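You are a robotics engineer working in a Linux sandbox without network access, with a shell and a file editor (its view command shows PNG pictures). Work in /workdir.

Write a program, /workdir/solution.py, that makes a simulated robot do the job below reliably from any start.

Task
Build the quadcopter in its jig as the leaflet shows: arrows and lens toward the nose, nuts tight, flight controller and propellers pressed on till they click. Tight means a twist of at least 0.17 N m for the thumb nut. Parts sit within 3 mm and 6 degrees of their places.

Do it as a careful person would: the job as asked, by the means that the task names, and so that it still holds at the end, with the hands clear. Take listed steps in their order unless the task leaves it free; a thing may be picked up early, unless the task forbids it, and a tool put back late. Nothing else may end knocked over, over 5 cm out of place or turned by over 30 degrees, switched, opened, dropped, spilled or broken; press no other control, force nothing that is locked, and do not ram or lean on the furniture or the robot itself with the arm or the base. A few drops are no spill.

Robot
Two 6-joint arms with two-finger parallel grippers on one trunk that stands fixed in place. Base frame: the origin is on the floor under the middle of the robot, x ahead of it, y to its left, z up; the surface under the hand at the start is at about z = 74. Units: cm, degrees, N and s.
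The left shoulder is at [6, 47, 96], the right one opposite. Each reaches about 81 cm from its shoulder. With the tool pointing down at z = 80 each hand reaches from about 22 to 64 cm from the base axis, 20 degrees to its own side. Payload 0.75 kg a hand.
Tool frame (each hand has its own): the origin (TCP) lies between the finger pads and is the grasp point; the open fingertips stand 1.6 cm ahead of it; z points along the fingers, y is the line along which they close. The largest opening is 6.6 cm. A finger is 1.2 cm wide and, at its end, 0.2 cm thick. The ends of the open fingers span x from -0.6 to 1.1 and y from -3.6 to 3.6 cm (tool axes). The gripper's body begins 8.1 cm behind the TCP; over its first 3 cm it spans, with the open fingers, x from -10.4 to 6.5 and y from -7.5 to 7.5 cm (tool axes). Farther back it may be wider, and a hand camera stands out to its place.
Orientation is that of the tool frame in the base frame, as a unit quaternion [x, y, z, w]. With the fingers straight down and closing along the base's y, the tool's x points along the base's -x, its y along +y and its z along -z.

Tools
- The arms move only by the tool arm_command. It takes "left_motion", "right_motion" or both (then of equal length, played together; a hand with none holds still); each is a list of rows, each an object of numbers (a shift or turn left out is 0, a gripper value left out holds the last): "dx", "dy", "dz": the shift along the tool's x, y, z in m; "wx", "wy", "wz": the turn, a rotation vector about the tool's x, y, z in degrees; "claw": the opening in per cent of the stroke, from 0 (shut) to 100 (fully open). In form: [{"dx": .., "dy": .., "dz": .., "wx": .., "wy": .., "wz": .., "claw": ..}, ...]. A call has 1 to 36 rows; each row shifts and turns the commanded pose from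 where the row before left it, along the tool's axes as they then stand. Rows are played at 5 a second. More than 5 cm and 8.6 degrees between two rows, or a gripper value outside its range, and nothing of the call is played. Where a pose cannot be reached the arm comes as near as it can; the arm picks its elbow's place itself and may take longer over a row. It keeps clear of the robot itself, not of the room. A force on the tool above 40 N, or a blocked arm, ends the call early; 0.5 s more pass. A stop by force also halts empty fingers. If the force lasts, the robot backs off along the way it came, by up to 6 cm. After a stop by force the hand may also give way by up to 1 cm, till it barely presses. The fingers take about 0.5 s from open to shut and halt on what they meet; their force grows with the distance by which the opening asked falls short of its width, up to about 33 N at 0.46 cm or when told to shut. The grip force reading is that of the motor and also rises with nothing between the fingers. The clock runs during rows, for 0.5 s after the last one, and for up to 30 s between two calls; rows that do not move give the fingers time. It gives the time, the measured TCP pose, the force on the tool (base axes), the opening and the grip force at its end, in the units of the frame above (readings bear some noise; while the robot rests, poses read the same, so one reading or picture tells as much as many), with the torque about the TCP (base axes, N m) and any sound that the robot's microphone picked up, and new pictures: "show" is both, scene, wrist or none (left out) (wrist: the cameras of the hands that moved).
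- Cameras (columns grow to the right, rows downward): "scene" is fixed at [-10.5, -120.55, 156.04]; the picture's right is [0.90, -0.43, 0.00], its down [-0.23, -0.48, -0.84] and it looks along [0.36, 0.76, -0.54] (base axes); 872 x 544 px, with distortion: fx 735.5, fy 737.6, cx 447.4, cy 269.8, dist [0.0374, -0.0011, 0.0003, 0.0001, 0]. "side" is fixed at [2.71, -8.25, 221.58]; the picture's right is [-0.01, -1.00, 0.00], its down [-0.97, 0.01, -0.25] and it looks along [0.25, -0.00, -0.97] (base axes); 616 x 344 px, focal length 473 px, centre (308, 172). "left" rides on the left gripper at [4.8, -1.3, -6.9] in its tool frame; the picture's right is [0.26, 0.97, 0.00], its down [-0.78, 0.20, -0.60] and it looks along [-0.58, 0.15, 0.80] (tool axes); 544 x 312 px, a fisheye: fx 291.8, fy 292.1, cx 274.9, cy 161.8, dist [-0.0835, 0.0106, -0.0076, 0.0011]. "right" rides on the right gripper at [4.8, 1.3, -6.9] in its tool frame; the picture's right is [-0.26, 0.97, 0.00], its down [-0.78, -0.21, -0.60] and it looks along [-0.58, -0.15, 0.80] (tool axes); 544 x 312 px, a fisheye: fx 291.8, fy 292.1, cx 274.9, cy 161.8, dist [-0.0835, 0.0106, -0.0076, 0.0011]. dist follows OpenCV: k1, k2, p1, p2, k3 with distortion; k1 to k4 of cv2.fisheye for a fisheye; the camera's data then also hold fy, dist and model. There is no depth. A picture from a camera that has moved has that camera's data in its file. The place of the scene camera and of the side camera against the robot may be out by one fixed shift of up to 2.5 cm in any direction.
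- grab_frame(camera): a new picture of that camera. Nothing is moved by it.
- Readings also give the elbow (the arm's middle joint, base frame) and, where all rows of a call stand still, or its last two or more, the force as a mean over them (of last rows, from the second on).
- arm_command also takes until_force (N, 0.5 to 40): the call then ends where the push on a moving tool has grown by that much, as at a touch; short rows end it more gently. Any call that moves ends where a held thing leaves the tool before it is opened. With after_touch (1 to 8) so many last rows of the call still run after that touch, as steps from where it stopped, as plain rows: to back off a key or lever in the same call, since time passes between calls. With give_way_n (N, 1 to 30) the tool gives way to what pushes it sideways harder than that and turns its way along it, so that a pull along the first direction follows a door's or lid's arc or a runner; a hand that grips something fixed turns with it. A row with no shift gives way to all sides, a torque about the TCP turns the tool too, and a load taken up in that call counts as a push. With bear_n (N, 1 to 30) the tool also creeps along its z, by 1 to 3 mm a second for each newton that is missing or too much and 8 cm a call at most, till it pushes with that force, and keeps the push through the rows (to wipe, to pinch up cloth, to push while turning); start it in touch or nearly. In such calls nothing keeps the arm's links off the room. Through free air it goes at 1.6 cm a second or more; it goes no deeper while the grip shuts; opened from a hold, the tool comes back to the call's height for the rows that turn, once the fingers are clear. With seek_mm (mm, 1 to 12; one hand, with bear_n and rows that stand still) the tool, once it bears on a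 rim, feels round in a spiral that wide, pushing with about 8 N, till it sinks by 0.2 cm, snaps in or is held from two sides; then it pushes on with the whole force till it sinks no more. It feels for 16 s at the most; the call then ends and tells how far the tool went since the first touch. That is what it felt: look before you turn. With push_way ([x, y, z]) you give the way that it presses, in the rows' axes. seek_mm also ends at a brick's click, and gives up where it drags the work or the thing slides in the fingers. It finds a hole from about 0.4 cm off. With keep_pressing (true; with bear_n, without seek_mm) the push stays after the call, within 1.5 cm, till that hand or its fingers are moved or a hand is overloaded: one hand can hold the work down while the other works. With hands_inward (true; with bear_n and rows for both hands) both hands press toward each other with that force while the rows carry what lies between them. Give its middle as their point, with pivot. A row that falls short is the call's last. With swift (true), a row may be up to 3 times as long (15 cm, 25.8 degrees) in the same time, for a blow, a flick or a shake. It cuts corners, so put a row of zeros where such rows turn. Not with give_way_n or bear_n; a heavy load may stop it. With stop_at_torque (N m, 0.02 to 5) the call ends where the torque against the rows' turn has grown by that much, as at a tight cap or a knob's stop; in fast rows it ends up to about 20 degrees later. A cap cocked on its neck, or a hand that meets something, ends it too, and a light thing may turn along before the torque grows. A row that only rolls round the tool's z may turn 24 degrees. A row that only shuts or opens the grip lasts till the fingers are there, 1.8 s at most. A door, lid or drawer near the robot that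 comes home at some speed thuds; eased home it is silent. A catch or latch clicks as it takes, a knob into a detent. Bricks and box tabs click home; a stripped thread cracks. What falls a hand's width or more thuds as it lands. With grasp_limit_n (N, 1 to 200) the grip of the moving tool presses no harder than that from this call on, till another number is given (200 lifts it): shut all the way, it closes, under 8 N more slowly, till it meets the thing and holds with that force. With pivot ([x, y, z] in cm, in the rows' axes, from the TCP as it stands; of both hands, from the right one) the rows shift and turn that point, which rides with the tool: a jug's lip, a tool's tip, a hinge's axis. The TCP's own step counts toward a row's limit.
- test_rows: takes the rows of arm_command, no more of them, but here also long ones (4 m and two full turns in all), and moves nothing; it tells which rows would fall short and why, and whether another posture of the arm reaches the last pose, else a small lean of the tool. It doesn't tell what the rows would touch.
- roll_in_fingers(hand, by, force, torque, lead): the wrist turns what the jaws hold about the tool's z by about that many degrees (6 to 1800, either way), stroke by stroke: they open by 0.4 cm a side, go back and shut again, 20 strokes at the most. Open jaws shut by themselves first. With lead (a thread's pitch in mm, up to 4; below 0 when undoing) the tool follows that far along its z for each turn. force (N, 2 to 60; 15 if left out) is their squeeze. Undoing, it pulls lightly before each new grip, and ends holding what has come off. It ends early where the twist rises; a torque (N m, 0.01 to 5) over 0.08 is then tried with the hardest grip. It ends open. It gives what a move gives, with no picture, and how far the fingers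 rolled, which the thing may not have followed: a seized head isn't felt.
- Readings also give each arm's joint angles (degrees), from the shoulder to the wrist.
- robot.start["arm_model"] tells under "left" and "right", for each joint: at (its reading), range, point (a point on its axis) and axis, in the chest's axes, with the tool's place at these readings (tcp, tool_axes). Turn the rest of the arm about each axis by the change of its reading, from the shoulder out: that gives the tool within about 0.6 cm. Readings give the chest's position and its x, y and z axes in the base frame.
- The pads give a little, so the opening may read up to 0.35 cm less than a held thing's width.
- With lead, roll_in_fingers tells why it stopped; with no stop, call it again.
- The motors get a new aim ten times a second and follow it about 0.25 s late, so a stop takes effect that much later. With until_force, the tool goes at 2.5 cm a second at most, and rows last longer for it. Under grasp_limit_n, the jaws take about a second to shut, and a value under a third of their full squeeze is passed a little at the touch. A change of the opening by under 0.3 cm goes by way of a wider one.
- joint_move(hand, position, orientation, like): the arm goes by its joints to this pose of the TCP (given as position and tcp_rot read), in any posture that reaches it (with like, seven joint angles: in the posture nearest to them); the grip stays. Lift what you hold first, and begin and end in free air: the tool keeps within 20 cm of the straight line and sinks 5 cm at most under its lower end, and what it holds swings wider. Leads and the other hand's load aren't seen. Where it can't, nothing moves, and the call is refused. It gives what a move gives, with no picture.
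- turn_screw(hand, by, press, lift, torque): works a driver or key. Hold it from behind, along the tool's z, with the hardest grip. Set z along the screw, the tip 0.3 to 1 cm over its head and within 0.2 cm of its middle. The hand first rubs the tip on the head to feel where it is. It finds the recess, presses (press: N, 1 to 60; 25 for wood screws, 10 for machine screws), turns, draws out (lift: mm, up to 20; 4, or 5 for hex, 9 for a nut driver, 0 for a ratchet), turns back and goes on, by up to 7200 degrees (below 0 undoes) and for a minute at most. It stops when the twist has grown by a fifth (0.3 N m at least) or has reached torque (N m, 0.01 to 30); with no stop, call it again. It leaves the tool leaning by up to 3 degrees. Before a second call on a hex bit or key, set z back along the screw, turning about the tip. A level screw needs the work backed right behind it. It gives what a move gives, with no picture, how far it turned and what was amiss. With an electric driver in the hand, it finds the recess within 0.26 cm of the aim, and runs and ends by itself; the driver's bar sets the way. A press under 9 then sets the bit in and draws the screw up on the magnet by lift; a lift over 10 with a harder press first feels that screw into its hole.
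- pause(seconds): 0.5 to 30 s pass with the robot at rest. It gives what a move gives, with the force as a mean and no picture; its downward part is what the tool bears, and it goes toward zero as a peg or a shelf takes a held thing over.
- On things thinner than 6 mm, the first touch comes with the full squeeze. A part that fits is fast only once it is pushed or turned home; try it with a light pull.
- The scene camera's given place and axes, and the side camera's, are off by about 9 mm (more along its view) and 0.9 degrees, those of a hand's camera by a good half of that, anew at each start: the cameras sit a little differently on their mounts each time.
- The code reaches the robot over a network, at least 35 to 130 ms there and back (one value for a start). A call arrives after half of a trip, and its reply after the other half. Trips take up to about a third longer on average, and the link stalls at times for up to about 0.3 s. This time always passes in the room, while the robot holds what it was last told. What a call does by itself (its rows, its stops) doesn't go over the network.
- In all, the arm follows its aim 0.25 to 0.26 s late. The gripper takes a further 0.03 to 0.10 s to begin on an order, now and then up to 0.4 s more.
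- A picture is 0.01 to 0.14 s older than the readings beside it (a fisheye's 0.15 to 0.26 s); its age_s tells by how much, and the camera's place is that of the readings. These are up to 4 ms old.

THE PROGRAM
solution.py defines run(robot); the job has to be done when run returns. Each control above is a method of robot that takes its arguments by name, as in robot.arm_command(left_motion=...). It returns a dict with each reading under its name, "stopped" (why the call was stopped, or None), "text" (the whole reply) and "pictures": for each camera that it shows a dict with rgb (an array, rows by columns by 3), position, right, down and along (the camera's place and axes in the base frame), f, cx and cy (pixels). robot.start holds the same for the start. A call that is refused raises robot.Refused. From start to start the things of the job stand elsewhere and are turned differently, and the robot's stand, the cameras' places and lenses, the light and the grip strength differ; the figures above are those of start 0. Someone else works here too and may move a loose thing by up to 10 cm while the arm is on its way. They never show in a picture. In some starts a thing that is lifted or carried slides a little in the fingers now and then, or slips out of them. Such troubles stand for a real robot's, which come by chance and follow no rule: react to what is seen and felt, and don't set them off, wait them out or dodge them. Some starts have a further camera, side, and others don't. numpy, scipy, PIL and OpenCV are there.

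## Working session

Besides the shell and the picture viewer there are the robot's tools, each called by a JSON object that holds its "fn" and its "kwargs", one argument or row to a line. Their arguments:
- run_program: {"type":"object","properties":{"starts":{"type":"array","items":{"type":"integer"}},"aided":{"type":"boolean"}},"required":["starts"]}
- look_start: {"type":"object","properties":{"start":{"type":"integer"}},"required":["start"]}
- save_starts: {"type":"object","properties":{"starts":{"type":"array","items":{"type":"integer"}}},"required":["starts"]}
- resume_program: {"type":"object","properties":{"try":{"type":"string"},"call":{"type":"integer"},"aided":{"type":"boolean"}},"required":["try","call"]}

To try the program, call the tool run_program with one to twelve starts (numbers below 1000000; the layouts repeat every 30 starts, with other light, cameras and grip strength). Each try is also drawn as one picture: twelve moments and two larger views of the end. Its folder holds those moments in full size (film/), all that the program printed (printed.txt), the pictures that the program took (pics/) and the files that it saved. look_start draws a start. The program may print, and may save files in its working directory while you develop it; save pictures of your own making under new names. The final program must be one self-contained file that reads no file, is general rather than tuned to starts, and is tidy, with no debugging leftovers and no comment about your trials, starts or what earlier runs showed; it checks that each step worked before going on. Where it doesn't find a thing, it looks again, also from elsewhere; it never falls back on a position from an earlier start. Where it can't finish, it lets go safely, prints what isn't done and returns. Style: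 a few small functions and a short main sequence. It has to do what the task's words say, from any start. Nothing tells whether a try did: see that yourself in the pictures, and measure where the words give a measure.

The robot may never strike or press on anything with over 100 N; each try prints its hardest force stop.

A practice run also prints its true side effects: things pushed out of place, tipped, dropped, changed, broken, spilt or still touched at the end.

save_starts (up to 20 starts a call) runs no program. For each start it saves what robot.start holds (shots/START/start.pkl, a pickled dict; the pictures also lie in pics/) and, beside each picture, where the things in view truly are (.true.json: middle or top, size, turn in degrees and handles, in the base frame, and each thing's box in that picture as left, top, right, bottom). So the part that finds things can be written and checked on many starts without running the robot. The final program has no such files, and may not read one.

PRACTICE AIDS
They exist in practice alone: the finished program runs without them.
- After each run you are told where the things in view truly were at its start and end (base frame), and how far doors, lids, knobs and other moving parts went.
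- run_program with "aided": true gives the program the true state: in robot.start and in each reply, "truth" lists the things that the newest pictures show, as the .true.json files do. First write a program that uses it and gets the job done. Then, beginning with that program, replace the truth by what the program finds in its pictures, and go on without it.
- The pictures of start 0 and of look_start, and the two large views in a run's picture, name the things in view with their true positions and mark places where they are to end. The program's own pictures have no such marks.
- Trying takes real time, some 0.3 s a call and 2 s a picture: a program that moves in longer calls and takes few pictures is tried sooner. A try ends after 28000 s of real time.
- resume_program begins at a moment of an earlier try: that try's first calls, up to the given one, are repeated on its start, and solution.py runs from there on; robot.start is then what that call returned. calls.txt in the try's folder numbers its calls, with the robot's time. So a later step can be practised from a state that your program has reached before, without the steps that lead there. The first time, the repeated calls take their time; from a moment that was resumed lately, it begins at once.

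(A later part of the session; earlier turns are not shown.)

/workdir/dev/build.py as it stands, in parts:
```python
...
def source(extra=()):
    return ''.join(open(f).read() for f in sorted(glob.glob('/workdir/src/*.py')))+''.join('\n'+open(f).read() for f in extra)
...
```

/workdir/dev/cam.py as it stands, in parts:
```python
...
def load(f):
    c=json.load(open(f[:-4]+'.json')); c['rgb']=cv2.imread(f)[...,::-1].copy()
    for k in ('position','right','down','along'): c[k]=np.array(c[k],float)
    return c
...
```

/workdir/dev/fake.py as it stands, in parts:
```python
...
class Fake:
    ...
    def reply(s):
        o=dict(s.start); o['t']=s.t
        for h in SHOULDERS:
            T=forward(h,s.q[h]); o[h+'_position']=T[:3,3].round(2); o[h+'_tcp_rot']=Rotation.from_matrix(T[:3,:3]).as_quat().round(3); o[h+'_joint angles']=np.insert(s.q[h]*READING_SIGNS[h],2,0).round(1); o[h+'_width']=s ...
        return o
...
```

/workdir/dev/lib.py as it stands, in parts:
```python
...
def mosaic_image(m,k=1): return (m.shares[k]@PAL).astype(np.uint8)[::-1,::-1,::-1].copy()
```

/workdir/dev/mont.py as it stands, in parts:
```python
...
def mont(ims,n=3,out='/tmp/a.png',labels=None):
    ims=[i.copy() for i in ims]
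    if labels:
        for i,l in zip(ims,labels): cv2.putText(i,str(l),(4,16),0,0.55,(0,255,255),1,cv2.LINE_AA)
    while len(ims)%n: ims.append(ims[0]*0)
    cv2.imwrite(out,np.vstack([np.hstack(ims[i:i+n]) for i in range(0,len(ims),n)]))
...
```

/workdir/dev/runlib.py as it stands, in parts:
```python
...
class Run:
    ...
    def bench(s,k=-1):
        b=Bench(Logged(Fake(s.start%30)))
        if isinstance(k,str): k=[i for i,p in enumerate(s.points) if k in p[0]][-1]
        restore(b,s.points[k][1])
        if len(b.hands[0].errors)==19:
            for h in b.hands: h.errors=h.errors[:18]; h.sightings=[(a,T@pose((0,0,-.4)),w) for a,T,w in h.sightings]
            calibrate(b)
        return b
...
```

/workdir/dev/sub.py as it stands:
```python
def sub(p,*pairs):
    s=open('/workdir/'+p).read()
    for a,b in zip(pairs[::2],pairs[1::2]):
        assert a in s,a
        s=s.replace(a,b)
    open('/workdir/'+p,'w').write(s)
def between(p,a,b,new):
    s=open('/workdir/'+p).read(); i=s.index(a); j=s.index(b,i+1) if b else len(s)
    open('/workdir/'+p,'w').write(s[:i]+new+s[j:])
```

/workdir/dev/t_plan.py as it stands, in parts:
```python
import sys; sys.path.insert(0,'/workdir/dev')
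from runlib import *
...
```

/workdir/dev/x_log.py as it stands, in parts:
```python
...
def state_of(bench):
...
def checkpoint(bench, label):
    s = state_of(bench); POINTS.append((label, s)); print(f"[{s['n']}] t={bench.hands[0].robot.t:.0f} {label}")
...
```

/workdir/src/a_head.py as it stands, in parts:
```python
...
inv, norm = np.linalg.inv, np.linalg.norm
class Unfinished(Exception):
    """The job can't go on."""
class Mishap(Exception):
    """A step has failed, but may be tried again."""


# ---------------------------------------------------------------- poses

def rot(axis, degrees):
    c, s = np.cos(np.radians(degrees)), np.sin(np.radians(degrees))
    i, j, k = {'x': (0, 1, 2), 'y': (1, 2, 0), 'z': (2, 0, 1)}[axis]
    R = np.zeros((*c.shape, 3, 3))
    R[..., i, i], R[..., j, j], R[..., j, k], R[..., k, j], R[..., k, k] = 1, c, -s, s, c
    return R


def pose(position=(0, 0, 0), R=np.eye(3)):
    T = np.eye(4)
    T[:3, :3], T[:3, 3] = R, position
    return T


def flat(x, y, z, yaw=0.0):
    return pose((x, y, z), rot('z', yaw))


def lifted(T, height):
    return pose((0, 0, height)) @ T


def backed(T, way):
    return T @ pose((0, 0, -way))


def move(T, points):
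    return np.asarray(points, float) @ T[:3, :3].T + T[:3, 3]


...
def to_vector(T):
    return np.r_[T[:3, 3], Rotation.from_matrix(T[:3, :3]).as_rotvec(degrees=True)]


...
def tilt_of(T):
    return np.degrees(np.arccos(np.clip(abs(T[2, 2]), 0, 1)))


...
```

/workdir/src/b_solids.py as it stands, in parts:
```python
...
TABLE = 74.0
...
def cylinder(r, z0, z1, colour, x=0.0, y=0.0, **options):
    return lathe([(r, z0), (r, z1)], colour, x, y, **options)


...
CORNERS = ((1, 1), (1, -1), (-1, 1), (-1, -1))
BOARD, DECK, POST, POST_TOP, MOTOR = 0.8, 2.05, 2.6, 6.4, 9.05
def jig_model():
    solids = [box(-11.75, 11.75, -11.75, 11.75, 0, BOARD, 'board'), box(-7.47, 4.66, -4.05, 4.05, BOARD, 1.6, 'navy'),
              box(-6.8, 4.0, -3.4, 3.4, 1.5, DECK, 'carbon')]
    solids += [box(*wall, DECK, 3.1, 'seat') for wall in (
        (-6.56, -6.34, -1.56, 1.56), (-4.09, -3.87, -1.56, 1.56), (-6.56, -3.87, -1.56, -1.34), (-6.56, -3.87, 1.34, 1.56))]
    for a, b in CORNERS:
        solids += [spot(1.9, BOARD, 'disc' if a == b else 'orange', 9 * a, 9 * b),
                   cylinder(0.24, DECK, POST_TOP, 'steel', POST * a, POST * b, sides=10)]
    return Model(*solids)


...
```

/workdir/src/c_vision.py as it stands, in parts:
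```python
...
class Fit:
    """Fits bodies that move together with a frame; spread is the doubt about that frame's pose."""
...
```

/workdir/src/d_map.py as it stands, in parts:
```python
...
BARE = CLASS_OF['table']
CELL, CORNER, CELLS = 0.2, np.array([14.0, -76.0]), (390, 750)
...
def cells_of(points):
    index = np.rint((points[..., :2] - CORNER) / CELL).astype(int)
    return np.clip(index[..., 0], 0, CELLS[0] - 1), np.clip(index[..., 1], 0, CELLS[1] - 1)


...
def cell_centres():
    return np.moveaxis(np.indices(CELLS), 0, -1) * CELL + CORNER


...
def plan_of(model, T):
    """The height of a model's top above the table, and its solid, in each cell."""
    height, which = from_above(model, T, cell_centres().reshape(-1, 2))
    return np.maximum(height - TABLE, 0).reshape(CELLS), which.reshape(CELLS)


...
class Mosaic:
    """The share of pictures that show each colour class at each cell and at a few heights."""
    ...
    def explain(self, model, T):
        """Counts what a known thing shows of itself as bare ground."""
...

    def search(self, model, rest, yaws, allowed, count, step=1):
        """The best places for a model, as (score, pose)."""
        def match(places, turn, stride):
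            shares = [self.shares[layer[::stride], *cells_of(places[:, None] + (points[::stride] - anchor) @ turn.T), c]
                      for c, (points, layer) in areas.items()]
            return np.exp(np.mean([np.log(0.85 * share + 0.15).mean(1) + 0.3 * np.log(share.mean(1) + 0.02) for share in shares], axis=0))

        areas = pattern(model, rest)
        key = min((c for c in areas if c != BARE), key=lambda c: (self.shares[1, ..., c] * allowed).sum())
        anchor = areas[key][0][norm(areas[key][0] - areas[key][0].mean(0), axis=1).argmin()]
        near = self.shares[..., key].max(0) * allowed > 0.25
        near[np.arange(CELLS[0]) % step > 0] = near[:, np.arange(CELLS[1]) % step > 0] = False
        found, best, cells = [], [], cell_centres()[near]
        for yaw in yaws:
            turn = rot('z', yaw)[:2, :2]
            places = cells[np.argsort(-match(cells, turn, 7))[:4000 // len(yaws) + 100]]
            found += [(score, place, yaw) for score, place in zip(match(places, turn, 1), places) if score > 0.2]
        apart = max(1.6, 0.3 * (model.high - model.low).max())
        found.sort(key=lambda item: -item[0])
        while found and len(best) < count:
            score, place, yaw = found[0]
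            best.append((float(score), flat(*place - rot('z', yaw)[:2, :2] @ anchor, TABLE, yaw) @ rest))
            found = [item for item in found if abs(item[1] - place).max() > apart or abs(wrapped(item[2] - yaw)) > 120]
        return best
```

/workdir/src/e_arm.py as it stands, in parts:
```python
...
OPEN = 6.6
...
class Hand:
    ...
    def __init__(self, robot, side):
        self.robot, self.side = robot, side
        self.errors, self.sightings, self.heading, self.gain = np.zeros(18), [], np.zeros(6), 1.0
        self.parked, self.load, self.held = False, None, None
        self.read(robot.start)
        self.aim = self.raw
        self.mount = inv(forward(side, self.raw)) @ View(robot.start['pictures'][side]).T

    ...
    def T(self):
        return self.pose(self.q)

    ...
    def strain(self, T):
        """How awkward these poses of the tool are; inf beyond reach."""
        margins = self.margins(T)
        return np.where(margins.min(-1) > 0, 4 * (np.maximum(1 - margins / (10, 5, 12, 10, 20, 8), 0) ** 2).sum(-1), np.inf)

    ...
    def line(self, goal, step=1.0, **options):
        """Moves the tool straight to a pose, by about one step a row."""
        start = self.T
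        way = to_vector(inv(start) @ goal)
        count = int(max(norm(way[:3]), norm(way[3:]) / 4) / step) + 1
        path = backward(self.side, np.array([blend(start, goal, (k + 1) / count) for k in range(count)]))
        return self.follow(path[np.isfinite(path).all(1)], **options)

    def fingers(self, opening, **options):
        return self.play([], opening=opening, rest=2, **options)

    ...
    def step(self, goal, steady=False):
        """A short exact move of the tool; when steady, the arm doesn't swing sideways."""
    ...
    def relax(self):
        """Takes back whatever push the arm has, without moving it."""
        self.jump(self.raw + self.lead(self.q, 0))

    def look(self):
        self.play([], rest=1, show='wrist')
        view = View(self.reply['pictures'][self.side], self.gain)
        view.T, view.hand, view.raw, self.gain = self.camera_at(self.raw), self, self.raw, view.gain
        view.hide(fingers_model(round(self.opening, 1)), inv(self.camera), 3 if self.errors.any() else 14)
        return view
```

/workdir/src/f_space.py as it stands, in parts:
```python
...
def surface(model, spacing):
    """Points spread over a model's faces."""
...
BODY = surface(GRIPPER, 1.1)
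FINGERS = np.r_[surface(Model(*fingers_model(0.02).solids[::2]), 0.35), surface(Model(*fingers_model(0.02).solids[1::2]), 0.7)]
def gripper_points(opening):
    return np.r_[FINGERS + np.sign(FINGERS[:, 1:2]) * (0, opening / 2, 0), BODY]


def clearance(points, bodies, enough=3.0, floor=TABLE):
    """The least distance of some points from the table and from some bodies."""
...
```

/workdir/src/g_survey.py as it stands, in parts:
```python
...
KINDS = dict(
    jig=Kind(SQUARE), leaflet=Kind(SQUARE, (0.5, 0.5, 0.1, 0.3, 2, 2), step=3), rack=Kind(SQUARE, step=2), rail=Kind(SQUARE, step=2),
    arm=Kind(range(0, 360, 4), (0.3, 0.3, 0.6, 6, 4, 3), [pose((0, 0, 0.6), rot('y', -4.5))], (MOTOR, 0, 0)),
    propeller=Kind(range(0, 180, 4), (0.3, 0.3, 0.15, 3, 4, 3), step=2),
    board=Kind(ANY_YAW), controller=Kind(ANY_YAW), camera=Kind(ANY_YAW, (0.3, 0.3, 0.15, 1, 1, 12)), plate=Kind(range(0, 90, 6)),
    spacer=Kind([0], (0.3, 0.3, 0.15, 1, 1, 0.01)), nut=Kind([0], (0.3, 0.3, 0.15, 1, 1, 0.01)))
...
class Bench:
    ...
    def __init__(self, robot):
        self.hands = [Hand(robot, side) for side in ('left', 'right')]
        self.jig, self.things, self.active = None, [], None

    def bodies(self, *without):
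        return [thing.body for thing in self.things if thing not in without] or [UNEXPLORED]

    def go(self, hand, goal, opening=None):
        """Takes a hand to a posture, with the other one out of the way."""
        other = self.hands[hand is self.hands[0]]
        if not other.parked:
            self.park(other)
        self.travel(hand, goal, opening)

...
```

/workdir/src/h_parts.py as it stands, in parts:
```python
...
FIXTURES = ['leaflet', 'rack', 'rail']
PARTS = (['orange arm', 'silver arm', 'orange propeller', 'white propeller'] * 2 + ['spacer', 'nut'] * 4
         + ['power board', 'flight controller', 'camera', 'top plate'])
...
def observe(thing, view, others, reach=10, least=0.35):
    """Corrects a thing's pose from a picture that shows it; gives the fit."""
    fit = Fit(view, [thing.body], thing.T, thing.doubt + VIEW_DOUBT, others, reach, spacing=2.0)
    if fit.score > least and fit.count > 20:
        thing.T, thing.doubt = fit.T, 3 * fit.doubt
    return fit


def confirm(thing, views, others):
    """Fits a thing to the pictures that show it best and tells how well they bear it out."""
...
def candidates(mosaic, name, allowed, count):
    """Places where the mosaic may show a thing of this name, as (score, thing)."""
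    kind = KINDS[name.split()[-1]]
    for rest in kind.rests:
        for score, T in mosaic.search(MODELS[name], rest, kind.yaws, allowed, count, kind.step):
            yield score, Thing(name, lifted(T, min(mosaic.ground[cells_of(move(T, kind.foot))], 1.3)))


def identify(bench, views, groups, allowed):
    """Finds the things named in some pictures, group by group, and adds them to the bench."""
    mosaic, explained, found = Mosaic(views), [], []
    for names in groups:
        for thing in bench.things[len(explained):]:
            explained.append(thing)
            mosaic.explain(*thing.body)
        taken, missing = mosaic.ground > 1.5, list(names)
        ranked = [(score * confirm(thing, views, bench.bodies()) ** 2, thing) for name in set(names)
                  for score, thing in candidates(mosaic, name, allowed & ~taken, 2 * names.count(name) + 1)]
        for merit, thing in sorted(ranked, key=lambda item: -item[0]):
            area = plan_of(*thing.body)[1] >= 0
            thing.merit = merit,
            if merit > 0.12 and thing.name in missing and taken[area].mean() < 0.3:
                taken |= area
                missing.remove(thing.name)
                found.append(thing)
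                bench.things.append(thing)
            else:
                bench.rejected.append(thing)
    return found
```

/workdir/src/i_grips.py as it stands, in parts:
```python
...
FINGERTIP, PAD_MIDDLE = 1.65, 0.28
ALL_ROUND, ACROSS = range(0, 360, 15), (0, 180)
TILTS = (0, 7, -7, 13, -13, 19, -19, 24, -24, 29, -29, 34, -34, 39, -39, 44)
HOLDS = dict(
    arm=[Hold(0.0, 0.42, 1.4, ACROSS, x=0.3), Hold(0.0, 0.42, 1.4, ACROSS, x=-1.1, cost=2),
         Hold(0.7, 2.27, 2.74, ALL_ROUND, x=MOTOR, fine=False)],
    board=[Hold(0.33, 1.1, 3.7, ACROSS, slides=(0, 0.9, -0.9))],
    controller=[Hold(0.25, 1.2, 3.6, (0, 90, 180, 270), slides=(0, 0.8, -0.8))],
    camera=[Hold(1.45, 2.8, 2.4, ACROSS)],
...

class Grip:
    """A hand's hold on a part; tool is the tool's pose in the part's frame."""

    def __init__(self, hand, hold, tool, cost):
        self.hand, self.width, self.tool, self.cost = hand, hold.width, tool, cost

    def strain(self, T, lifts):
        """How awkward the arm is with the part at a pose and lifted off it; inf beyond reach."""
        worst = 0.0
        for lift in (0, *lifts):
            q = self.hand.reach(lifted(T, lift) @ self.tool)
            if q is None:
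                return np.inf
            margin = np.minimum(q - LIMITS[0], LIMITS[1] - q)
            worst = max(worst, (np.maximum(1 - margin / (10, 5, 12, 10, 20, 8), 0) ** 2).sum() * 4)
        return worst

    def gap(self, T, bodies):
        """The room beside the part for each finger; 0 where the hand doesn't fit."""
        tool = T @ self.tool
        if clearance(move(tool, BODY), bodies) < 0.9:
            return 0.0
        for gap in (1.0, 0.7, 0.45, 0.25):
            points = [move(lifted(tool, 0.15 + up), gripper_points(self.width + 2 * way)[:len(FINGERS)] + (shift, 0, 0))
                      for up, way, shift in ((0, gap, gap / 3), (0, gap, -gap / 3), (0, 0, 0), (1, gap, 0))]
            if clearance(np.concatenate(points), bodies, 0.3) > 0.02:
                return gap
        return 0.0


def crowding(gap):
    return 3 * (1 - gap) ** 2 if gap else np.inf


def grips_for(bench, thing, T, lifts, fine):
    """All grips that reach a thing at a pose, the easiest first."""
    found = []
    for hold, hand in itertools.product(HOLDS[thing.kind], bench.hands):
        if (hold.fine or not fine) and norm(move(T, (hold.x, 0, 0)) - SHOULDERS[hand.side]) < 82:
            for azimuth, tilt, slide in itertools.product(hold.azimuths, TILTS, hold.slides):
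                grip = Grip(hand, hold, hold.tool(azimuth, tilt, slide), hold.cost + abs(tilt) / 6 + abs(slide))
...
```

View /tmp/a.png

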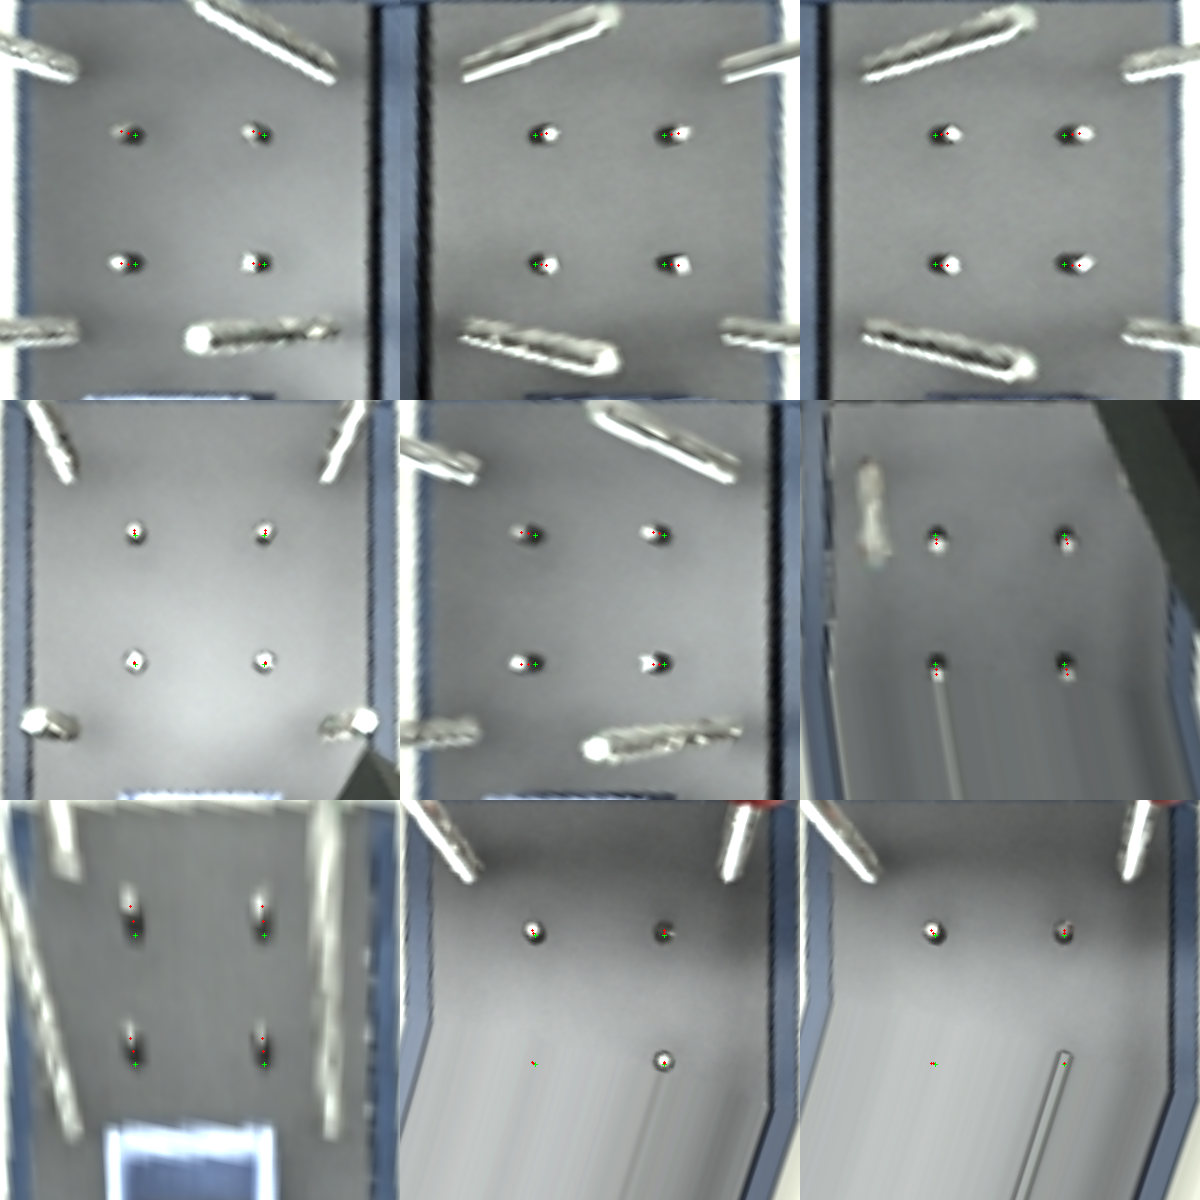

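```bash
cd /workdir && python3 - <<'E'
import sys; sys.path.insert(0,'/workdir/dev')
from sub import *
sub('src/b_solids.py',"""POST * a, POST * b, sides=10)]""","""POST * a, POST * b, sides=10),
                   cylinder(0.19, DECK, DECK + 0.38, 'steel', POST * a / 2, POST * b / 2, sides=8)]""")
sub('src/g_survey.py',"[pose((0, 0, 0.6), rot('y', -4.5))]","[pose((0, 0, 0.6), rot('y', -4.5))]")
between('src/i_grips.py','class Grip:',None,'''class Grip:
    """A hand's hold on a part; tool is the tool's pose in the part's frame."""

    def __init__(self, hand, hold, azimuth, tilt, slide):
        self.hand, self.width, self.fine = hand, hold.width, hold.fine
        self.tool, self.cost = hold.tool(azimuth, tilt, slide), hold.cost + abs(tilt) / 6 + abs(slide)


def grips_of(bench, kind):
    return [Grip(hand, hold, *how) for hand in bench.hands for hold in HOLDS[kind]
            for how in itertools.product(hold.azimuths, TILTS, hold.slides)]


def finger_room(tool, width, bodies):
    """The room beside a part of this width for each finger; 0 where the hand doesn't fit."""
    if clearance(move(tool, BODY), bodies, 1.0) < 0.9:
        return 0.0
    for gap in (1.0, 0.7, 0.45, 0.25):
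        points = [move(lifted(tool, 0.15 + up), gripper_points(width + 2 * way)[:len(FINGERS)] + (shift, 0, 0))
                  for up, way, shift in ((0, gap, gap / 3), (0, gap, -gap / 3), (0, 0, 0), (1, gap, 0))]
        if clearance(np.concatenate(points), bodies, 0.3) > 0.02:
            return gap
    return 0.0


class Holding:
    """What each grip costs with a part at each of some poses, given as (cost, pose), and lifted off them."""

    def __init__(self, grips, places, lift, bodies, usable=True):
        self.grips, self.poses, self.bodies = grips, np.array([T for _, T in places]), bodies
        self.costs, self.checked, self.rooms = np.full((len(places), len(grips)), np.inf), set(), {}
        for hand in {grip.hand for grip in grips}:
            own = np.flatnonzero(np.array([grip.hand is hand for grip in grips]) & usable)
            for batch in np.array_split(own, len(own) * len(places) // 30000 + 1) if len(own) else ():
                tools = self.poses[:, None] @ np.array([grips[k].tool for k in batch])
                self.costs[:, batch] = np.maximum(hand.strain(tools), hand.strain(lifted(tools, lift)))
        self.costs += np.array([cost for cost, _ in places])[:, None] + [grip.cost / 2 for grip in grips]

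    @property
    def least(self):
        return self.costs.min(0)

    def final(self, k, place=None):
        """Whether a grip's cost allows for the room around the part yet; from now on it does."""
        place = self.costs[:, k].argmin() if place is None else place
        if (place, k) in self.checked:
            return True
        tool, width = self.poses[place] @ self.grips[k].tool, self.grips[k].width
        key = width, (tool + 1e-6).round(2).tobytes()
        if key not in self.rooms:
            self.rooms[key] = finger_room(tool, width, self.bodies)
        self.costs[place, k] += 3 * (1 - self.rooms[key]) ** 2 if self.rooms[key] else np.inf
        self.checked.add((place, k))
        return False


def plan_direct(sources, targets):
    """The cheapest way from one of the sources to one of the targets: cost, both their numbers, grip and goal."""
    while True:
        starts, ends = (np.array([holding.least for holding in holdings]) for holdings in (sources, targets))
        totals = starts.min(0) + ends.min(0)
        k = totals.argmin()
        i, j = starts[:, k].argmin(), ends[:, k].argmin()
        if totals[k] == np.inf or (sources[i].final(k) and targets[j].final(k)):
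            return totals[k], i, j, sources[i].grips[k], targets[j].poses[targets[j].costs[:, k].argmin()]


def plan_relay(source, target, spots):
    """The cheapest spot to set a part down on for a new grip: cost, the first grip and that spot."""
    legs = []
    for end in (source, target):
        usable = np.flatnonzero(end.least < np.inf)
        if not len(usable) or not spots:
            return np.inf, None, None
        legs.append((end, usable, Holding([end.grips[k] for k in usable], spots, 4, source.bodies)))
    while True:
        costs = [middle.costs + end.least[usable] for end, usable, middle in legs]
        totals = costs[0].min(1) + costs[1].min(1)
        spot = totals.argmin()
        chosen = [cost[spot].argmin() for cost in costs]
        if totals[spot] == np.inf or all(end.final(usable[k]) and middle.final(k, spot) for (end, usable, middle), k in zip(legs, chosen)):
            return totals[spot], legs[0][2].grips[chosen[0]], spots[spot][1]


def free_spots(bench, thing):
    """Poses on the bare table with room for a part, as (cost, pose)."""
    free = bench.bare.copy()
    for body in bench.bodies(thing):
        free &= plan_of(*body)[1] < 0
    room = cv2.distanceTransform(free.astype(np.uint8), cv2.DIST_L2, 3) * CELL
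    rest, kind = ON_TABLE.get(thing.kind, np.eye(4)), KINDS[thing.kind]
    outline, spots = move(rest, surface(thing.model, 0.6)), []
    places = cell_centres()[::12, ::12][room[::12, ::12] > 1.5]
    for yaw in range(0, 360, 20) if len(kind.yaws) > 1 else [0]:
        least = room[cells_of(places[:, None] + (outline @ rot('z', yaw).T)[:, :2])].min(1)
        spots += [(0.4 * max(3.5 - near, 0) ** 2 + norm(place - bench.jig.T[:2, 3]) / 40, flat(*place, TABLE, yaw) @ rest)
                  for place, near in zip(places, least) if near > 1.3]
    return spots


# ---------------------------------------------------------------- the places of the parts

class Seat:
    """A part's place in the jig; entry is how far above it the part meets what guides it."""

    def __init__(self, name, x, y, z, yaw, entry, turns=(0,)):
        self.name, self.T, self.entry, self.turns = name, flat(x, y, z, yaw), entry, turns

    def goals(self, jig):
        unlike_leaflet = 9 if 'propeller' in self.name else 0
        return [(unlike_leaflet * (turn % 180 > 0), jig @ self.T @ flat(0, 0, 0, turn)) for turn in self.turns]


def on_posts(name, z):
    return [Seat(name, POST * a, POST * b, z, 0, POST_TOP - z, ALL_ROUND) for a, b in CORNERS]


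STEPS = [
    [Seat('silver arm' if a == b else 'orange arm', POST * a, POST * b, DECK, np.degrees(np.arctan2(b, a)), POST_TOP - DECK)
     for a, b in CORNERS],
    [Seat('power board', 0, 0, DECK + 0.42, 0, POST_TOP - DECK - 0.42)],
    [Seat('flight controller', 0, 0, DECK + 1.52, 0, 0.45)],
    [Seat('camera', -5.215, 0, DECK, 0, 1.05)],
    on_posts('spacer', DECK + 0.62),
    [Seat('top plate', 0, 0, DECK + 3.22, 0, POST_TOP - DECK - 3.22, (0, 90, 180, 270))],
    on_posts('nut', DECK + 3.42),
    [Seat('white propeller' if a == b else 'orange propeller', 9 * a, 9 * b, DECK + 2.27, -45 * a * b, 1.13, ALL_ROUND)
     for a, b in CORNERS]]
SEATS = [seat for step in STEPS for seat in step]
''')
sub('src/i_grips.py',"HOLDS = dict(","ON_TABLE = dict(arm=pose((0, 0, 0.3), rot('y', -6.75)))\nHOLDS = dict(")
E
cat > src/j_moves.py <<'E'


# ---------------------------------------------------------------- picking up and setting down

HELD_DOUBT = np.array([0.12, 0.05, 0.12, 1.0, 2.5, 1.0])


def distance(A, B, model):
    """The most that any point of a model moves between two poses."""
    corners = model.ends[:, 0]
    return norm(move(A, corners) - move(B, corners), axis=1).max()


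def see_load(bench, hand, view):
    """Corrects how the load lies in the fingers."""
    thing, tool = hand.load, view.T @ inv(hand.camera)
    if hand.opening < hand.width - 0.5:
        hand.load = None
        raise Lost(thing, 'slipped out')
    pads, fits = tool @ pose((PAD_MIDDLE, 0, 1.1)), []
    for scale, reach in ((1, 12), (4, 36)):
        fits.append(Fit(view, [(thing.model, tool @ hand.held)], pads, scale * HELD_DOUBT, bench.bodies(thing), reach, 2.0))
        if fits[-1].score > 0.55:
            break
    fit = max(fits, key=lambda fit: fit.score - 0.05 * fits.index(fit))
    print('    load', [round(f.score, 2) for f in fits], fit.count, to_vector(inv(pads) @ fit.T).round(2), np.sqrt(np.diag(fit.doubt)).round(2))  #D
    if fit.score > 0.3:
        hand.held = inv(tool) @ fit.T @ inv(pads) @ tool @ hand.held
    thing.T = tool @ hand.held


def see_jig(bench, hand, view):
    """How the jig, with all that is mounted, seems displaced from this posture."""
    built = [thing for thing in bench.things if thing.mounted]
    fit = Fit(view, [thing.body for thing in built], bench.jig.T, (0.15, 0.15, 0.1, 0.2, 0.2, 0.3), bench.bodies(*built), reach=8)
    print('    jig', round(fit.score, 2), fit.count, to_vector(inv(bench.jig.T) @ fit.T).round(2), np.sqrt(np.diag(fit.doubt)).round(2))  #D
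    return fit.T @ inv(bench.jig.T) if fit.score > 0.35 else np.eye(4)


def see_thing(bench, hand, thing, reach):
    before = thing.T  #D
    fit = observe(thing, hand.look(), bench.bodies(thing), reach)
    print('    see', thing.name, round(fit.score, 2), fit.count, to_vector(inv(before) @ thing.T).round(2))  #D
    return fit.score


def pick(bench, thing, grip):
    """Takes a thing with a grip, looking at it on the way in."""
    hand, planned = grip.hand, thing.T
    above = (hand.reach(lifted(backed(planned @ grip.tool, back), up)) for back, up in ((6, 0), (4, 0), (2, 2), (0, 3)))
    bench.go(hand, next(q for q in above if q is not None), OPEN)
    thing.doubt = KINDS[thing.kind].doubt
    if see_thing(bench, hand, thing, 24) < 0.35:
        raise Lost(thing, 'is not where it was')
    room = finger_room(thing.T @ grip.tool, grip.width, bench.bodies(thing))
    if not room or hand.reach(thing.T @ grip.tool) is None:
        raise Mishap(f'the {thing.name} needs another grip')
    hand.line(lifted(thing.T @ grip.tool, 2.0), opening=grip.width + 2 * max(room - 0.15, 0.25))
    see_thing(bench, hand, thing, 10)
    for height in (0.9, 0, 0, 0):
        hand.step(lifted(thing.T @ grip.tool, height))
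        miss = to_vector(inv(thing.T @ grip.tool) @ hand.T)
        print('    miss', height, miss.round(2))  #D
        if abs(miss[:3]).max() < 0.13:
            break
    if see_thing(bench, hand, thing, 8) < 0.25:
        hand.line(lifted(hand.T, 4))
        raise Lost(thing, 'is not between the fingers')
    hand.load, hand.width, hand.held = thing, grip.width, inv(hand.T) @ thing.T
    hand.held = pose((0, inv(grip.tool)[1, 3] - hand.held[1, 3], 0)) @ hand.held
    hand.fingers(0)
    print('    opening', hand.opening, 'held', to_vector(grip.tool @ hand.held).round(2))  #D
    if abs(hand.opening - grip.width + 0.1) > 0.35:
        let_go(bench, hand)
        raise Lost(thing, 'was missed')
    hand.line(lifted(hand.T, 2.5))
    see_load(bench, hand, hand.look())


def load_pose(hand):
    return hand.T @ hand.held


def lower(hand, goal, height):
    """Steps the load down to a height over a pose; gives how far off that it ends."""
    hand.step(lifted(goal, height) @ inv(hand.held), steady=True)
    miss = (load_pose(hand) - lifted(goal, height))[:3, 3]
    print('    lower %.2f' % height, (10 * miss).round(1), hand.reply[f'{hand.side}_contact_force'], hand.reply.get('sound', ''))  #D
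    return miss


def carry(bench, hand, goal, height):
    """Brings the load to a height over its goal, and looks how it lies in the fingers then."""
    q = hand.reach(lifted(goal, height) @ inv(hand.held))
    if q is None:
        raise Mishap(f'the {hand.load.name} lies badly in the fingers')
    bench.go(hand, q)
    view = hand.look()
    see_load(bench, hand, view)
    return view


def let_go(bench, hand):
    """Opens the fingers as far as there is room, and draws the hand back."""
    thing, hand.load = hand.load, None
    thing.T, thing.doubt = load_pose(hand), KINDS[thing.kind].doubt
    hand.relax()
    hand.fingers(hand.opening + 2 * np.clip(finger_room(hand.T, hand.opening, bench.bodies(thing)), 0.3, 0.6))
    hand.line(lifted(hand.T, 3.5))
    return thing


def set_down(bench, hand, spot):
    carry(bench, hand, spot, 2.5)
    hand.step(lifted(spot, 1.0) @ inv(hand.held))
    for height in (0.2, -0.15, -0.4, -0.65):
        if lower(hand, spot, height)[2] > 0.2 and height < 0:
            break
    thing = let_go(bench, hand)
    if see_thing(bench, hand, thing, 12) < 0.35:
        raise Lost(thing, 'is not where it was put')


# ---------------------------------------------------------------- mounting a part

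def line_up(bench, hand, goal, entry):
    """Rehearses the way down just above the entry; gives the goal as seen there and the hand's drift."""
    seen, drifts = see_jig(bench, hand, carry(bench, hand, goal, entry + 1.4)) @ goal, [np.zeros(3)]
    for _ in range(2):
        aim = pose(-np.mean(drifts, 0)) @ seen
        hand.step(lifted(aim, entry + 1.4) @ inv(hand.held))
        drifts.append(lower(hand, aim, entry + 0.3))
        view = hand.look()
        see_load(bench, hand, view)
        seen = see_jig(bench, hand, view) @ goal
    return seen, np.mean(drifts[1:], 0)


def slide_on(hand, goal, entry):
    """Lowers the load along its guide for as long as it follows; gives the height at which it stops."""
    heights = [entry - 0.27, entry - 0.6, *np.arange(entry - 1.4, 0.6, -1.0), 0.5]
    for height in [height for height in heights if height > 0.1] + [-0.2]:
        lag = lower(hand, goal, height)[2]
        if lag > 0.3 or (lag > 0.15 and height == heights[0]):
            break
    return height + lag


def insert(bench, hand, seat, goal):
    """Gets the load onto its guide by light touches around the place seen, and down to its seat."""
    for attempt in range(30):
        if attempt % 6 == 0:
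            seen, drift = line_up(bench, hand, goal, seat.entry)
        aim = pose(rot('z', 137.5 * attempt) @ (0.03 * attempt ** 0.5, 0, 0) - drift) @ seen
        hand.step(lifted(aim, seat.entry + 0.85) @ inv(hand.held))
        print('   attempt', attempt, 'offset', (10 * (aim - seen)[:3, 3]).round(1))  #D
        height = slide_on(hand, aim, seat.entry) - drift[2]
        print('   stops at', round(height, 2))  #D
        if height < seat.entry - 0.7 or height < 0.15:
            return seen
    raise Mishap(f'the {seat.name} does not go on')
E
cat > src/k_job.py <<'E'


# ---------------------------------------------------------------- the job

def loose(bench, name=None):
    return [thing for thing in bench.things if not (thing.fixed or thing.mounted) and name in (None, thing.name)]


def taking(bench, grips, thing):
    return Holding(grips, [(0, thing.T)], 3, bench.bodies(thing))


def seating(bench, grips, seat):
    return Holding(grips, seat.goals(bench.jig.T), seat.entry + 1.5, bench.bodies(*loose(bench)), [grip.fine for grip in grips])


def relay(bench, things, seat):
    """Moves one of some parts to a free spot from which it can go straight to a seat."""
    grips = grips_of(bench, things[0].kind)
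    target = seating(bench, grips, seat)
    plans = [(*plan_relay(taking(bench, grips, thing), target, free_spots(bench, thing)), thing) for thing in things]
    cost, grip, spot, thing = min(plans, key=lambda plan: plan[0])
    if cost == np.inf:
        raise Unfinished(f'no way was found to bring a {thing.name} to its place')
    print('  relay', thing.name, thing.T[:2, 3].round(1), round(cost, 1), grip.hand.side, round(tilt_of(grip.tool)), to_vector(spot).round(1))  #D
    pick(bench, thing, grip)
    set_down(bench, grip.hand, spot)


def in_the_way(bench, thing, grip, goal):
    """The loose parts that a part, or the hand on it, would meet at its goal."""
    points = np.r_[move(goal, surface(thing.model, 0.7)), move(goal @ grip.tool, gripper_points(grip.width + 1))]
    return [other for other in loose(bench) if other is not thing and clearance(points, [other.body], 1, 0) < 0.5]


def advance(bench, seats):
    """Makes the next move toward filling some seats; gives the seat if that has filled one."""
    grips, plans = grips_of(bench, seats[0].name.split()[-1]), []
    for name in dict.fromkeys(seat.name for seat in seats):
        things, own = loose(bench, name), [seat for seat in seats if seat.name == name]
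        cost, i, j, grip, goal = plan_direct([taking(bench, grips, thing) for thing in things],
                                             [seating(bench, grips, seat) for seat in own])
        plans.append((cost, things[i], own[j], grip, goal))
    cost, thing, seat, grip, goal = min(plans, key=lambda plan: plan[0])
    if cost == np.inf:
        return relay(bench, loose(bench, seat.name), seat)
    for other in in_the_way(bench, thing, grip, goal):
        return relay(bench, [other], next(place for place in SEATS if place.name == other.name))
    print('  mount', thing.name, thing.T[:2, 3].round(1), round(cost, 1), grip.hand.side, round(tilt_of(grip.tool)), to_vector(inv(bench.jig.T) @ goal).round(1))  #D
    pick(bench, thing, grip)
    bench.job = grip.hand, SEATS.index(seat), goal; checkpoint(bench, 'picked ' + thing.name)  #D
    seen = insert(bench, grip.hand, seat, goal)
    bench.job = grip.hand, SEATS.index(seat), seen; checkpoint(bench, 'inserted ' + thing.name)  #D
    let_go(bench, grip.hand)
    thing.T = seen
    see_thing(bench, grip.hand, thing, 8)
    thing.T, thing.mounted = goal, True
    bench.filled.append(SEATS.index(seat))
    checkpoint(bench, 'mounted ' + thing.name)  #D
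    return seat
E
python3 - <<'E'
import sys; sys.path.insert(0,'/workdir/dev')
from sub import *
sub('src/a_head.py','''    """A step has failed, but may be tried again."""
''','''    """A step has failed, but may be tried again."""


class Lost(Mishap):
    """A part has to be looked for anew."""

    def __init__(self, thing, why):
        super().__init__(f'a {thing.name} {why}')
        self.thing = thing
''')
sub('src/g_survey.py',"self.jig, self.things, self.active = None, [], None","self.jig, self.things, self.filled, self.bare = None, [], [], None")
sub('src/e_arm.py',"self.parked, self.load, self.held = False, None, None","self.parked, self.load, self.held, self.width = False, None, None, 0")
E
cat dev/t_find.py dev/t_plan.py dev/fake.py
```

```text
import sys; sys.path.insert(0,'/workdir/dev')
from runlib import *
def check(b,s):
    tt=true_things(s)
    for t in b.things[1:]+b.rejected:
        c=move(t.T,(t.model.low+t.model.high)/2); m=[(norm(c-p),p,y) for n,p,y in tt if n==t.name]; d,p,y=min(m,key=lambda a:a[0]) if m else (0,c,yaw_of(t.T)-90)
        e=wrapped(yaw_of(t.T)-y-(0 if 'arm' in t.name else 90),dict(spacer=1e-3,nut=1e-3,plate=90,propeller=180).get(t.kind,360))
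        rej=t in b.rejected
        if (rej and t.merit[0]>.1 and not t.fixed and all(norm(t.T[:3,3]-o.T[:3,3])>7 for o in b.things)) or (not rej and (d>1 or abs(e)>3 or t.merit[0]<.28 or '-v' in sys.argv)): print('  REJ' if rej else '     ',t.name,np.round(t.merit,2),c.round(1),'err',(c-p).round(2),round(e,1),'tilt',to_vector(inv(flat(0,0,0,yaw_of(t.T)))@t.T)[3:5].round(1))
for s in [a for a in sys.argv[1:] if a[0]!='-']:
    r=Run('009_start'+s); b=r.bench(); vs=r.views(b); b.things=[b.jig]; b.rejected=[]; t=time.time()
    f=identify(b,vs,[FIXTURES,PARTS],(abs(cell_centres()-(51,0))<(29,68)).all(-1)); print(s,len(f),time.time()-t); check(b,int(s)); print('  missing',{n for n in FIXTURES+PARTS if (FIXTURES+PARTS).count(n)>[t.name for t in f].count(n)})
    pickle.dump(state_of(b),open(f'/tmp/found{s}.pkl','wb'))
import sys; sys.path.insert(0,'/workdir/dev')
from runlib import *
for s in sys.argv[1:]:
    b=Bench(Logged(Fake(int(s)))); restore(b,pickle.load(open(f'/tmp/found{s}.pkl','rb'))); print(s,b.jig.T[:2,3]); done=[]; out=[]
    for seat in SEATS:
        t0=time.time(); opts=[(choose_grip(b,t,seat.goals(b.jig.T),seat.entry+1,True),t) for t in b.things if t.name==seat.name and t not in done]
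        (cost,g,T),t=min(opts,key=lambda o:o[0][0]); done.append(t)
        if g is None:
            gs=[g for c,T in seat.goals(b.jig.T)[:1] for g in grips_for(b,t,T,(seat.entry+1,),True) if g.gap(T,b.bodies(t))]
            out.append(f'{seat.name}: RELAY'+(f'({gs[0].hand.side[0]} {tilt_of(gs[0].tool):.0f})' if gs else ' IMPOSSIBLE')); T=seat.goals(b.jig.T)[0][1]
        else: out.append(f'{seat.name[:8]}: {g.hand.side[0]} {cost:.1f} {tilt_of(g.tool):.0f}° {time.time()-t0:.1f}s')
        t.T=T
    print('; '.join(out))
"""kinematic stand-in for the robot, to catch plain bugs offline"""
from lib import *
class Fake:
    class Refused(Exception): pass
    def __init__(s,n=0):
        s.start=pickle.load(open(f'/workdir/shots/{n}/start.pkl','rb')); s.t=0; s.w={h:6.6 for h in SHOULDERS}
        s.q={h:np.delete(s.start[h+'_joint angles'],2)*READING_SIGNS[h] for h in SHOULDERS}
    def reply(s):
        o=dict(s.start); o['t']=s.t
        for h in SHOULDERS:
            T=forward(h,s.q[h]); o[h+'_position']=T[:3,3].round(2); o[h+'_tcp_rot']=Rotation.from_matrix(T[:3,:3]).as_quat().round(3); o[h+'_joint angles']=np.insert(s.q[h]*READING_SIGNS[h],2,0).round(1); o[h+'_width']=s.w[h]
        return o
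    def arm_command(s,**k):
        for h in SHOULDERS:
            for r in k.get(h+'_motion',[]):
                s.q[h]=backward(h,forward(h,s.q[h])@from_vector(np.array([r.get(a,0) for a in 'dx dy dz wx wy wz'.split()])*(100,100,100,1,1,1))); s.t+=.2
        s.t+=.6; return s.reply()
    def joint_move(s,**k): s.t+=.8; return s.reply()
```

```bash
cd /workdir && python3 - <<'E'
import sys; sys.path.insert(0,'/workdir/dev')
from sub import *
between('src/h_parts.py','def identify',None,'''def identify(bench, mosaic, views, names, allowed):
    """Finds the things named in some pictures, and adds them to the bench."""
    taken, missing, found = mosaic.ground > 1.5, list(names), []
    ranked = [(score * confirm(thing, views, bench.bodies()) ** 2, thing) for name in dict.fromkeys(names)
              for score, thing in candidates(mosaic, name, allowed & ~taken, 2 * names.count(name) + 1)]
    for merit, thing in sorted(ranked, key=lambda item: -item[0]):
        area = plan_of(*thing.body)[1] >= 0
        thing.merit = merit,  #D
        if merit > 0.12 and thing.name in missing and taken[area].mean() < 0.3:
            taken |= area
            missing.remove(thing.name)
            found.append(thing)
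        else:  #D
            bench.rejected.append(thing)  #D
    for thing in found:
        mosaic.explain(*thing.body)
    bench.things += found
    return missing
''')
sub('src/d_map.py','''    def search(self''','''    def bare(self):
        """The cells where there is nothing but the table and known things."""
        cells = (self.shares[0, ..., BARE] > 0.5) | (self.ground > 0)
        return cv2.morphologyEx(cells.astype(np.uint8), cv2.MORPH_CLOSE, np.ones((13, 13))) > 0

    def search(self''')
sub('dev/t_find.py',"f=identify(b,vs,[FIXTURES,PARTS],(abs(cell_centres()-(51,0))<(29,68)).all(-1));","m=Mosaic(vs); m.explain(*b.jig.body); [identify(b,m,vs,g,(abs(cell_centres()-(51,0))<(29,68)).all(-1)) for g in (FIXTURES,PARTS)]; f=b.things[1:]; b.bare=m.bare(); cv2.imwrite(f'/tmp/bare{s}.png',(mosaic_image(m,0)*(.4+.6*b.bare[::-1,::-1,None])).astype(np.uint8));","pickle.dump(state_of(b)","b.rejected=[]; pickle.dump(state_of(b)")
E
(python3 dev/t_find.py 0 2 5 8 > /tmp/f1.txt 2>&1 &  python3 dev/t_find.py 10 17 22 25 > /tmp/f2.txt 2>&1; wait); cat /tmp/f1.txt /tmp/f2.txt; python3 -c "
import sys; sys.path.insert(0,'dev')
from lib import *
mont([cv2.imread(f'/tmp/bare{s}.png') for s in (0,2,5,8,10,17,22,25)],2)"
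```

```text
Traceback (most recent call last):
  File "/workdir/dev/t_find.py", line 12, in <module>
    m=Mosaic(vs); m.explain(*b.jig.body); [identify(b,m,vs,g,(abs(cell_centres()-(51,0))<(29,68)).all(-1)) for g in (FIXTURES,PARTS)]; f=b.things[1:]; b.bare=m.bare(); cv2.imwrite(f'/tmp/bare{s}.png',(mosaic_image(m,0)*(.4+.6*b.bare[::-1,::-1,None])).astype(np.uint8)); print(s,len(f),time.time()-t); check(b,int(s)); print('  missing',{n for n in FIXTURES+PARTS if (FIXTURES+PARTS).count(n)>[t.name for t in f].count(n)})
                                                                                                                                                                                                         ~~~~~~~~~~~~^^^^^
  File "/workdir/dev/lib.py", line 45, in mosaic_image
    def mosaic_image(m,k=1): return (m.shares[k]@PAL).astype(np.uint8)[::-1,::-1,::-1].copy()
                                     ~~~~~~~~~~~^~~~
ValueError: matmul: Input operand 1 has a mismatch in its core dimension 0, with gufunc signature (n?,k),(k,m?)->(n?,m?) (size 8 is different from 10)
Traceback (most recent call last):
  File "/workdir/dev/t_find.py", line 12, in <module>
    m=Mosaic(vs); m.explain(*b.jig.body); [identify(b,m,vs,g,(abs(cell_centres()-(51,0))<(29,68)).all(-1)) for g in (FIXTURES,PARTS)]; f=b.things[1:]; b.bare=m.bare(); cv2.imwrite(f'/tmp/bare{s}.png',(mosaic_image(m,0)*(.4+.6*b.bare[::-1,::-1,None])).astype(np.uint8)); print(s,len(f),time.time()-t); check(b,int(s)); print('  missing',{n for n in FIXTURES+PARTS if (FIXTURES+PARTS).count(n)>[t.name for t in f].count(n)})
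                                                                                                                                                                                                         ~~~~~~~~~~~~^^^^^
  File "/workdir/dev/lib.py", line 45, in mosaic_image
    def mosaic_image(m,k=1): return (m.shares[k]@PAL).astype(np.uint8)[::-1,::-1,::-1].copy()
                                     ~~~~~~~~~~~^~~~
ValueError: matmul: Input operand 1 has a mismatch in its core dimension 0, with gufunc signature (n?,k),(k,m?)->(n?,m?) (size 8 is different from 10)[ WARN:0@0.313] global loadsave.cpp:275 findDecoder imread_('/tmp/bare0.png'): can't open/read file: check file path/integrity
[ WARN:0@0.313] global loadsave.cpp:275 findDecoder imread_('/tmp/bare2.png'): can't open/read file: check file path/integrity
[ WARN:0@0.313] global loadsave.cpp:275 findDecoder imread_('/tmp/bare5.png'): can't open/read file: check file path/integrity
[ WARN:0@0.313] global loadsave.cpp:275 findDecoder imread_('/tmp/bare8.png'): can't open/read file: check file path/integrity
[ WARN:0@0.313] global loadsave.cpp:275 findDecoder imread_('/tmp/bare10.png'): can't open/read file: check file path/integrity
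[ WARN:0@0.313] global loadsave.cpp:275 findDecoder imread_('/tmp/bare17.png'): can't open/read file: check file path/integrity
[ WARN:0@0.313] global loadsave.cpp:275 findDecoder imread_('/tmp/bare22.png'): can't open/read file: check file path/integrity
[ WARN:0@0.313] global loadsave.cpp:275 findDecoder imread_('/tmp/bare25.png'): can't open/read file: check file path/integrity
Traceback (most recent call last):
  File "<string>", line 4, in <module>
    mont([cv2.imread(f'/tmp/bare{s}.png') for s in (0,2,5,8,10,17,22,25)],2)
    ~~~~^^^^^^^^^^^^^^^^^^^^^^^^^^^^^^^^^^^^^^^^^^^^^^^^^^^^^^^^^^^^^^^^^^^^
  File "/workdir/dev/mont.py", line 3, in mont
    ims=[i.copy() for i in ims]
         ^^^^^^
AttributeError: 'NoneType' object has no attribute 'copy'
```

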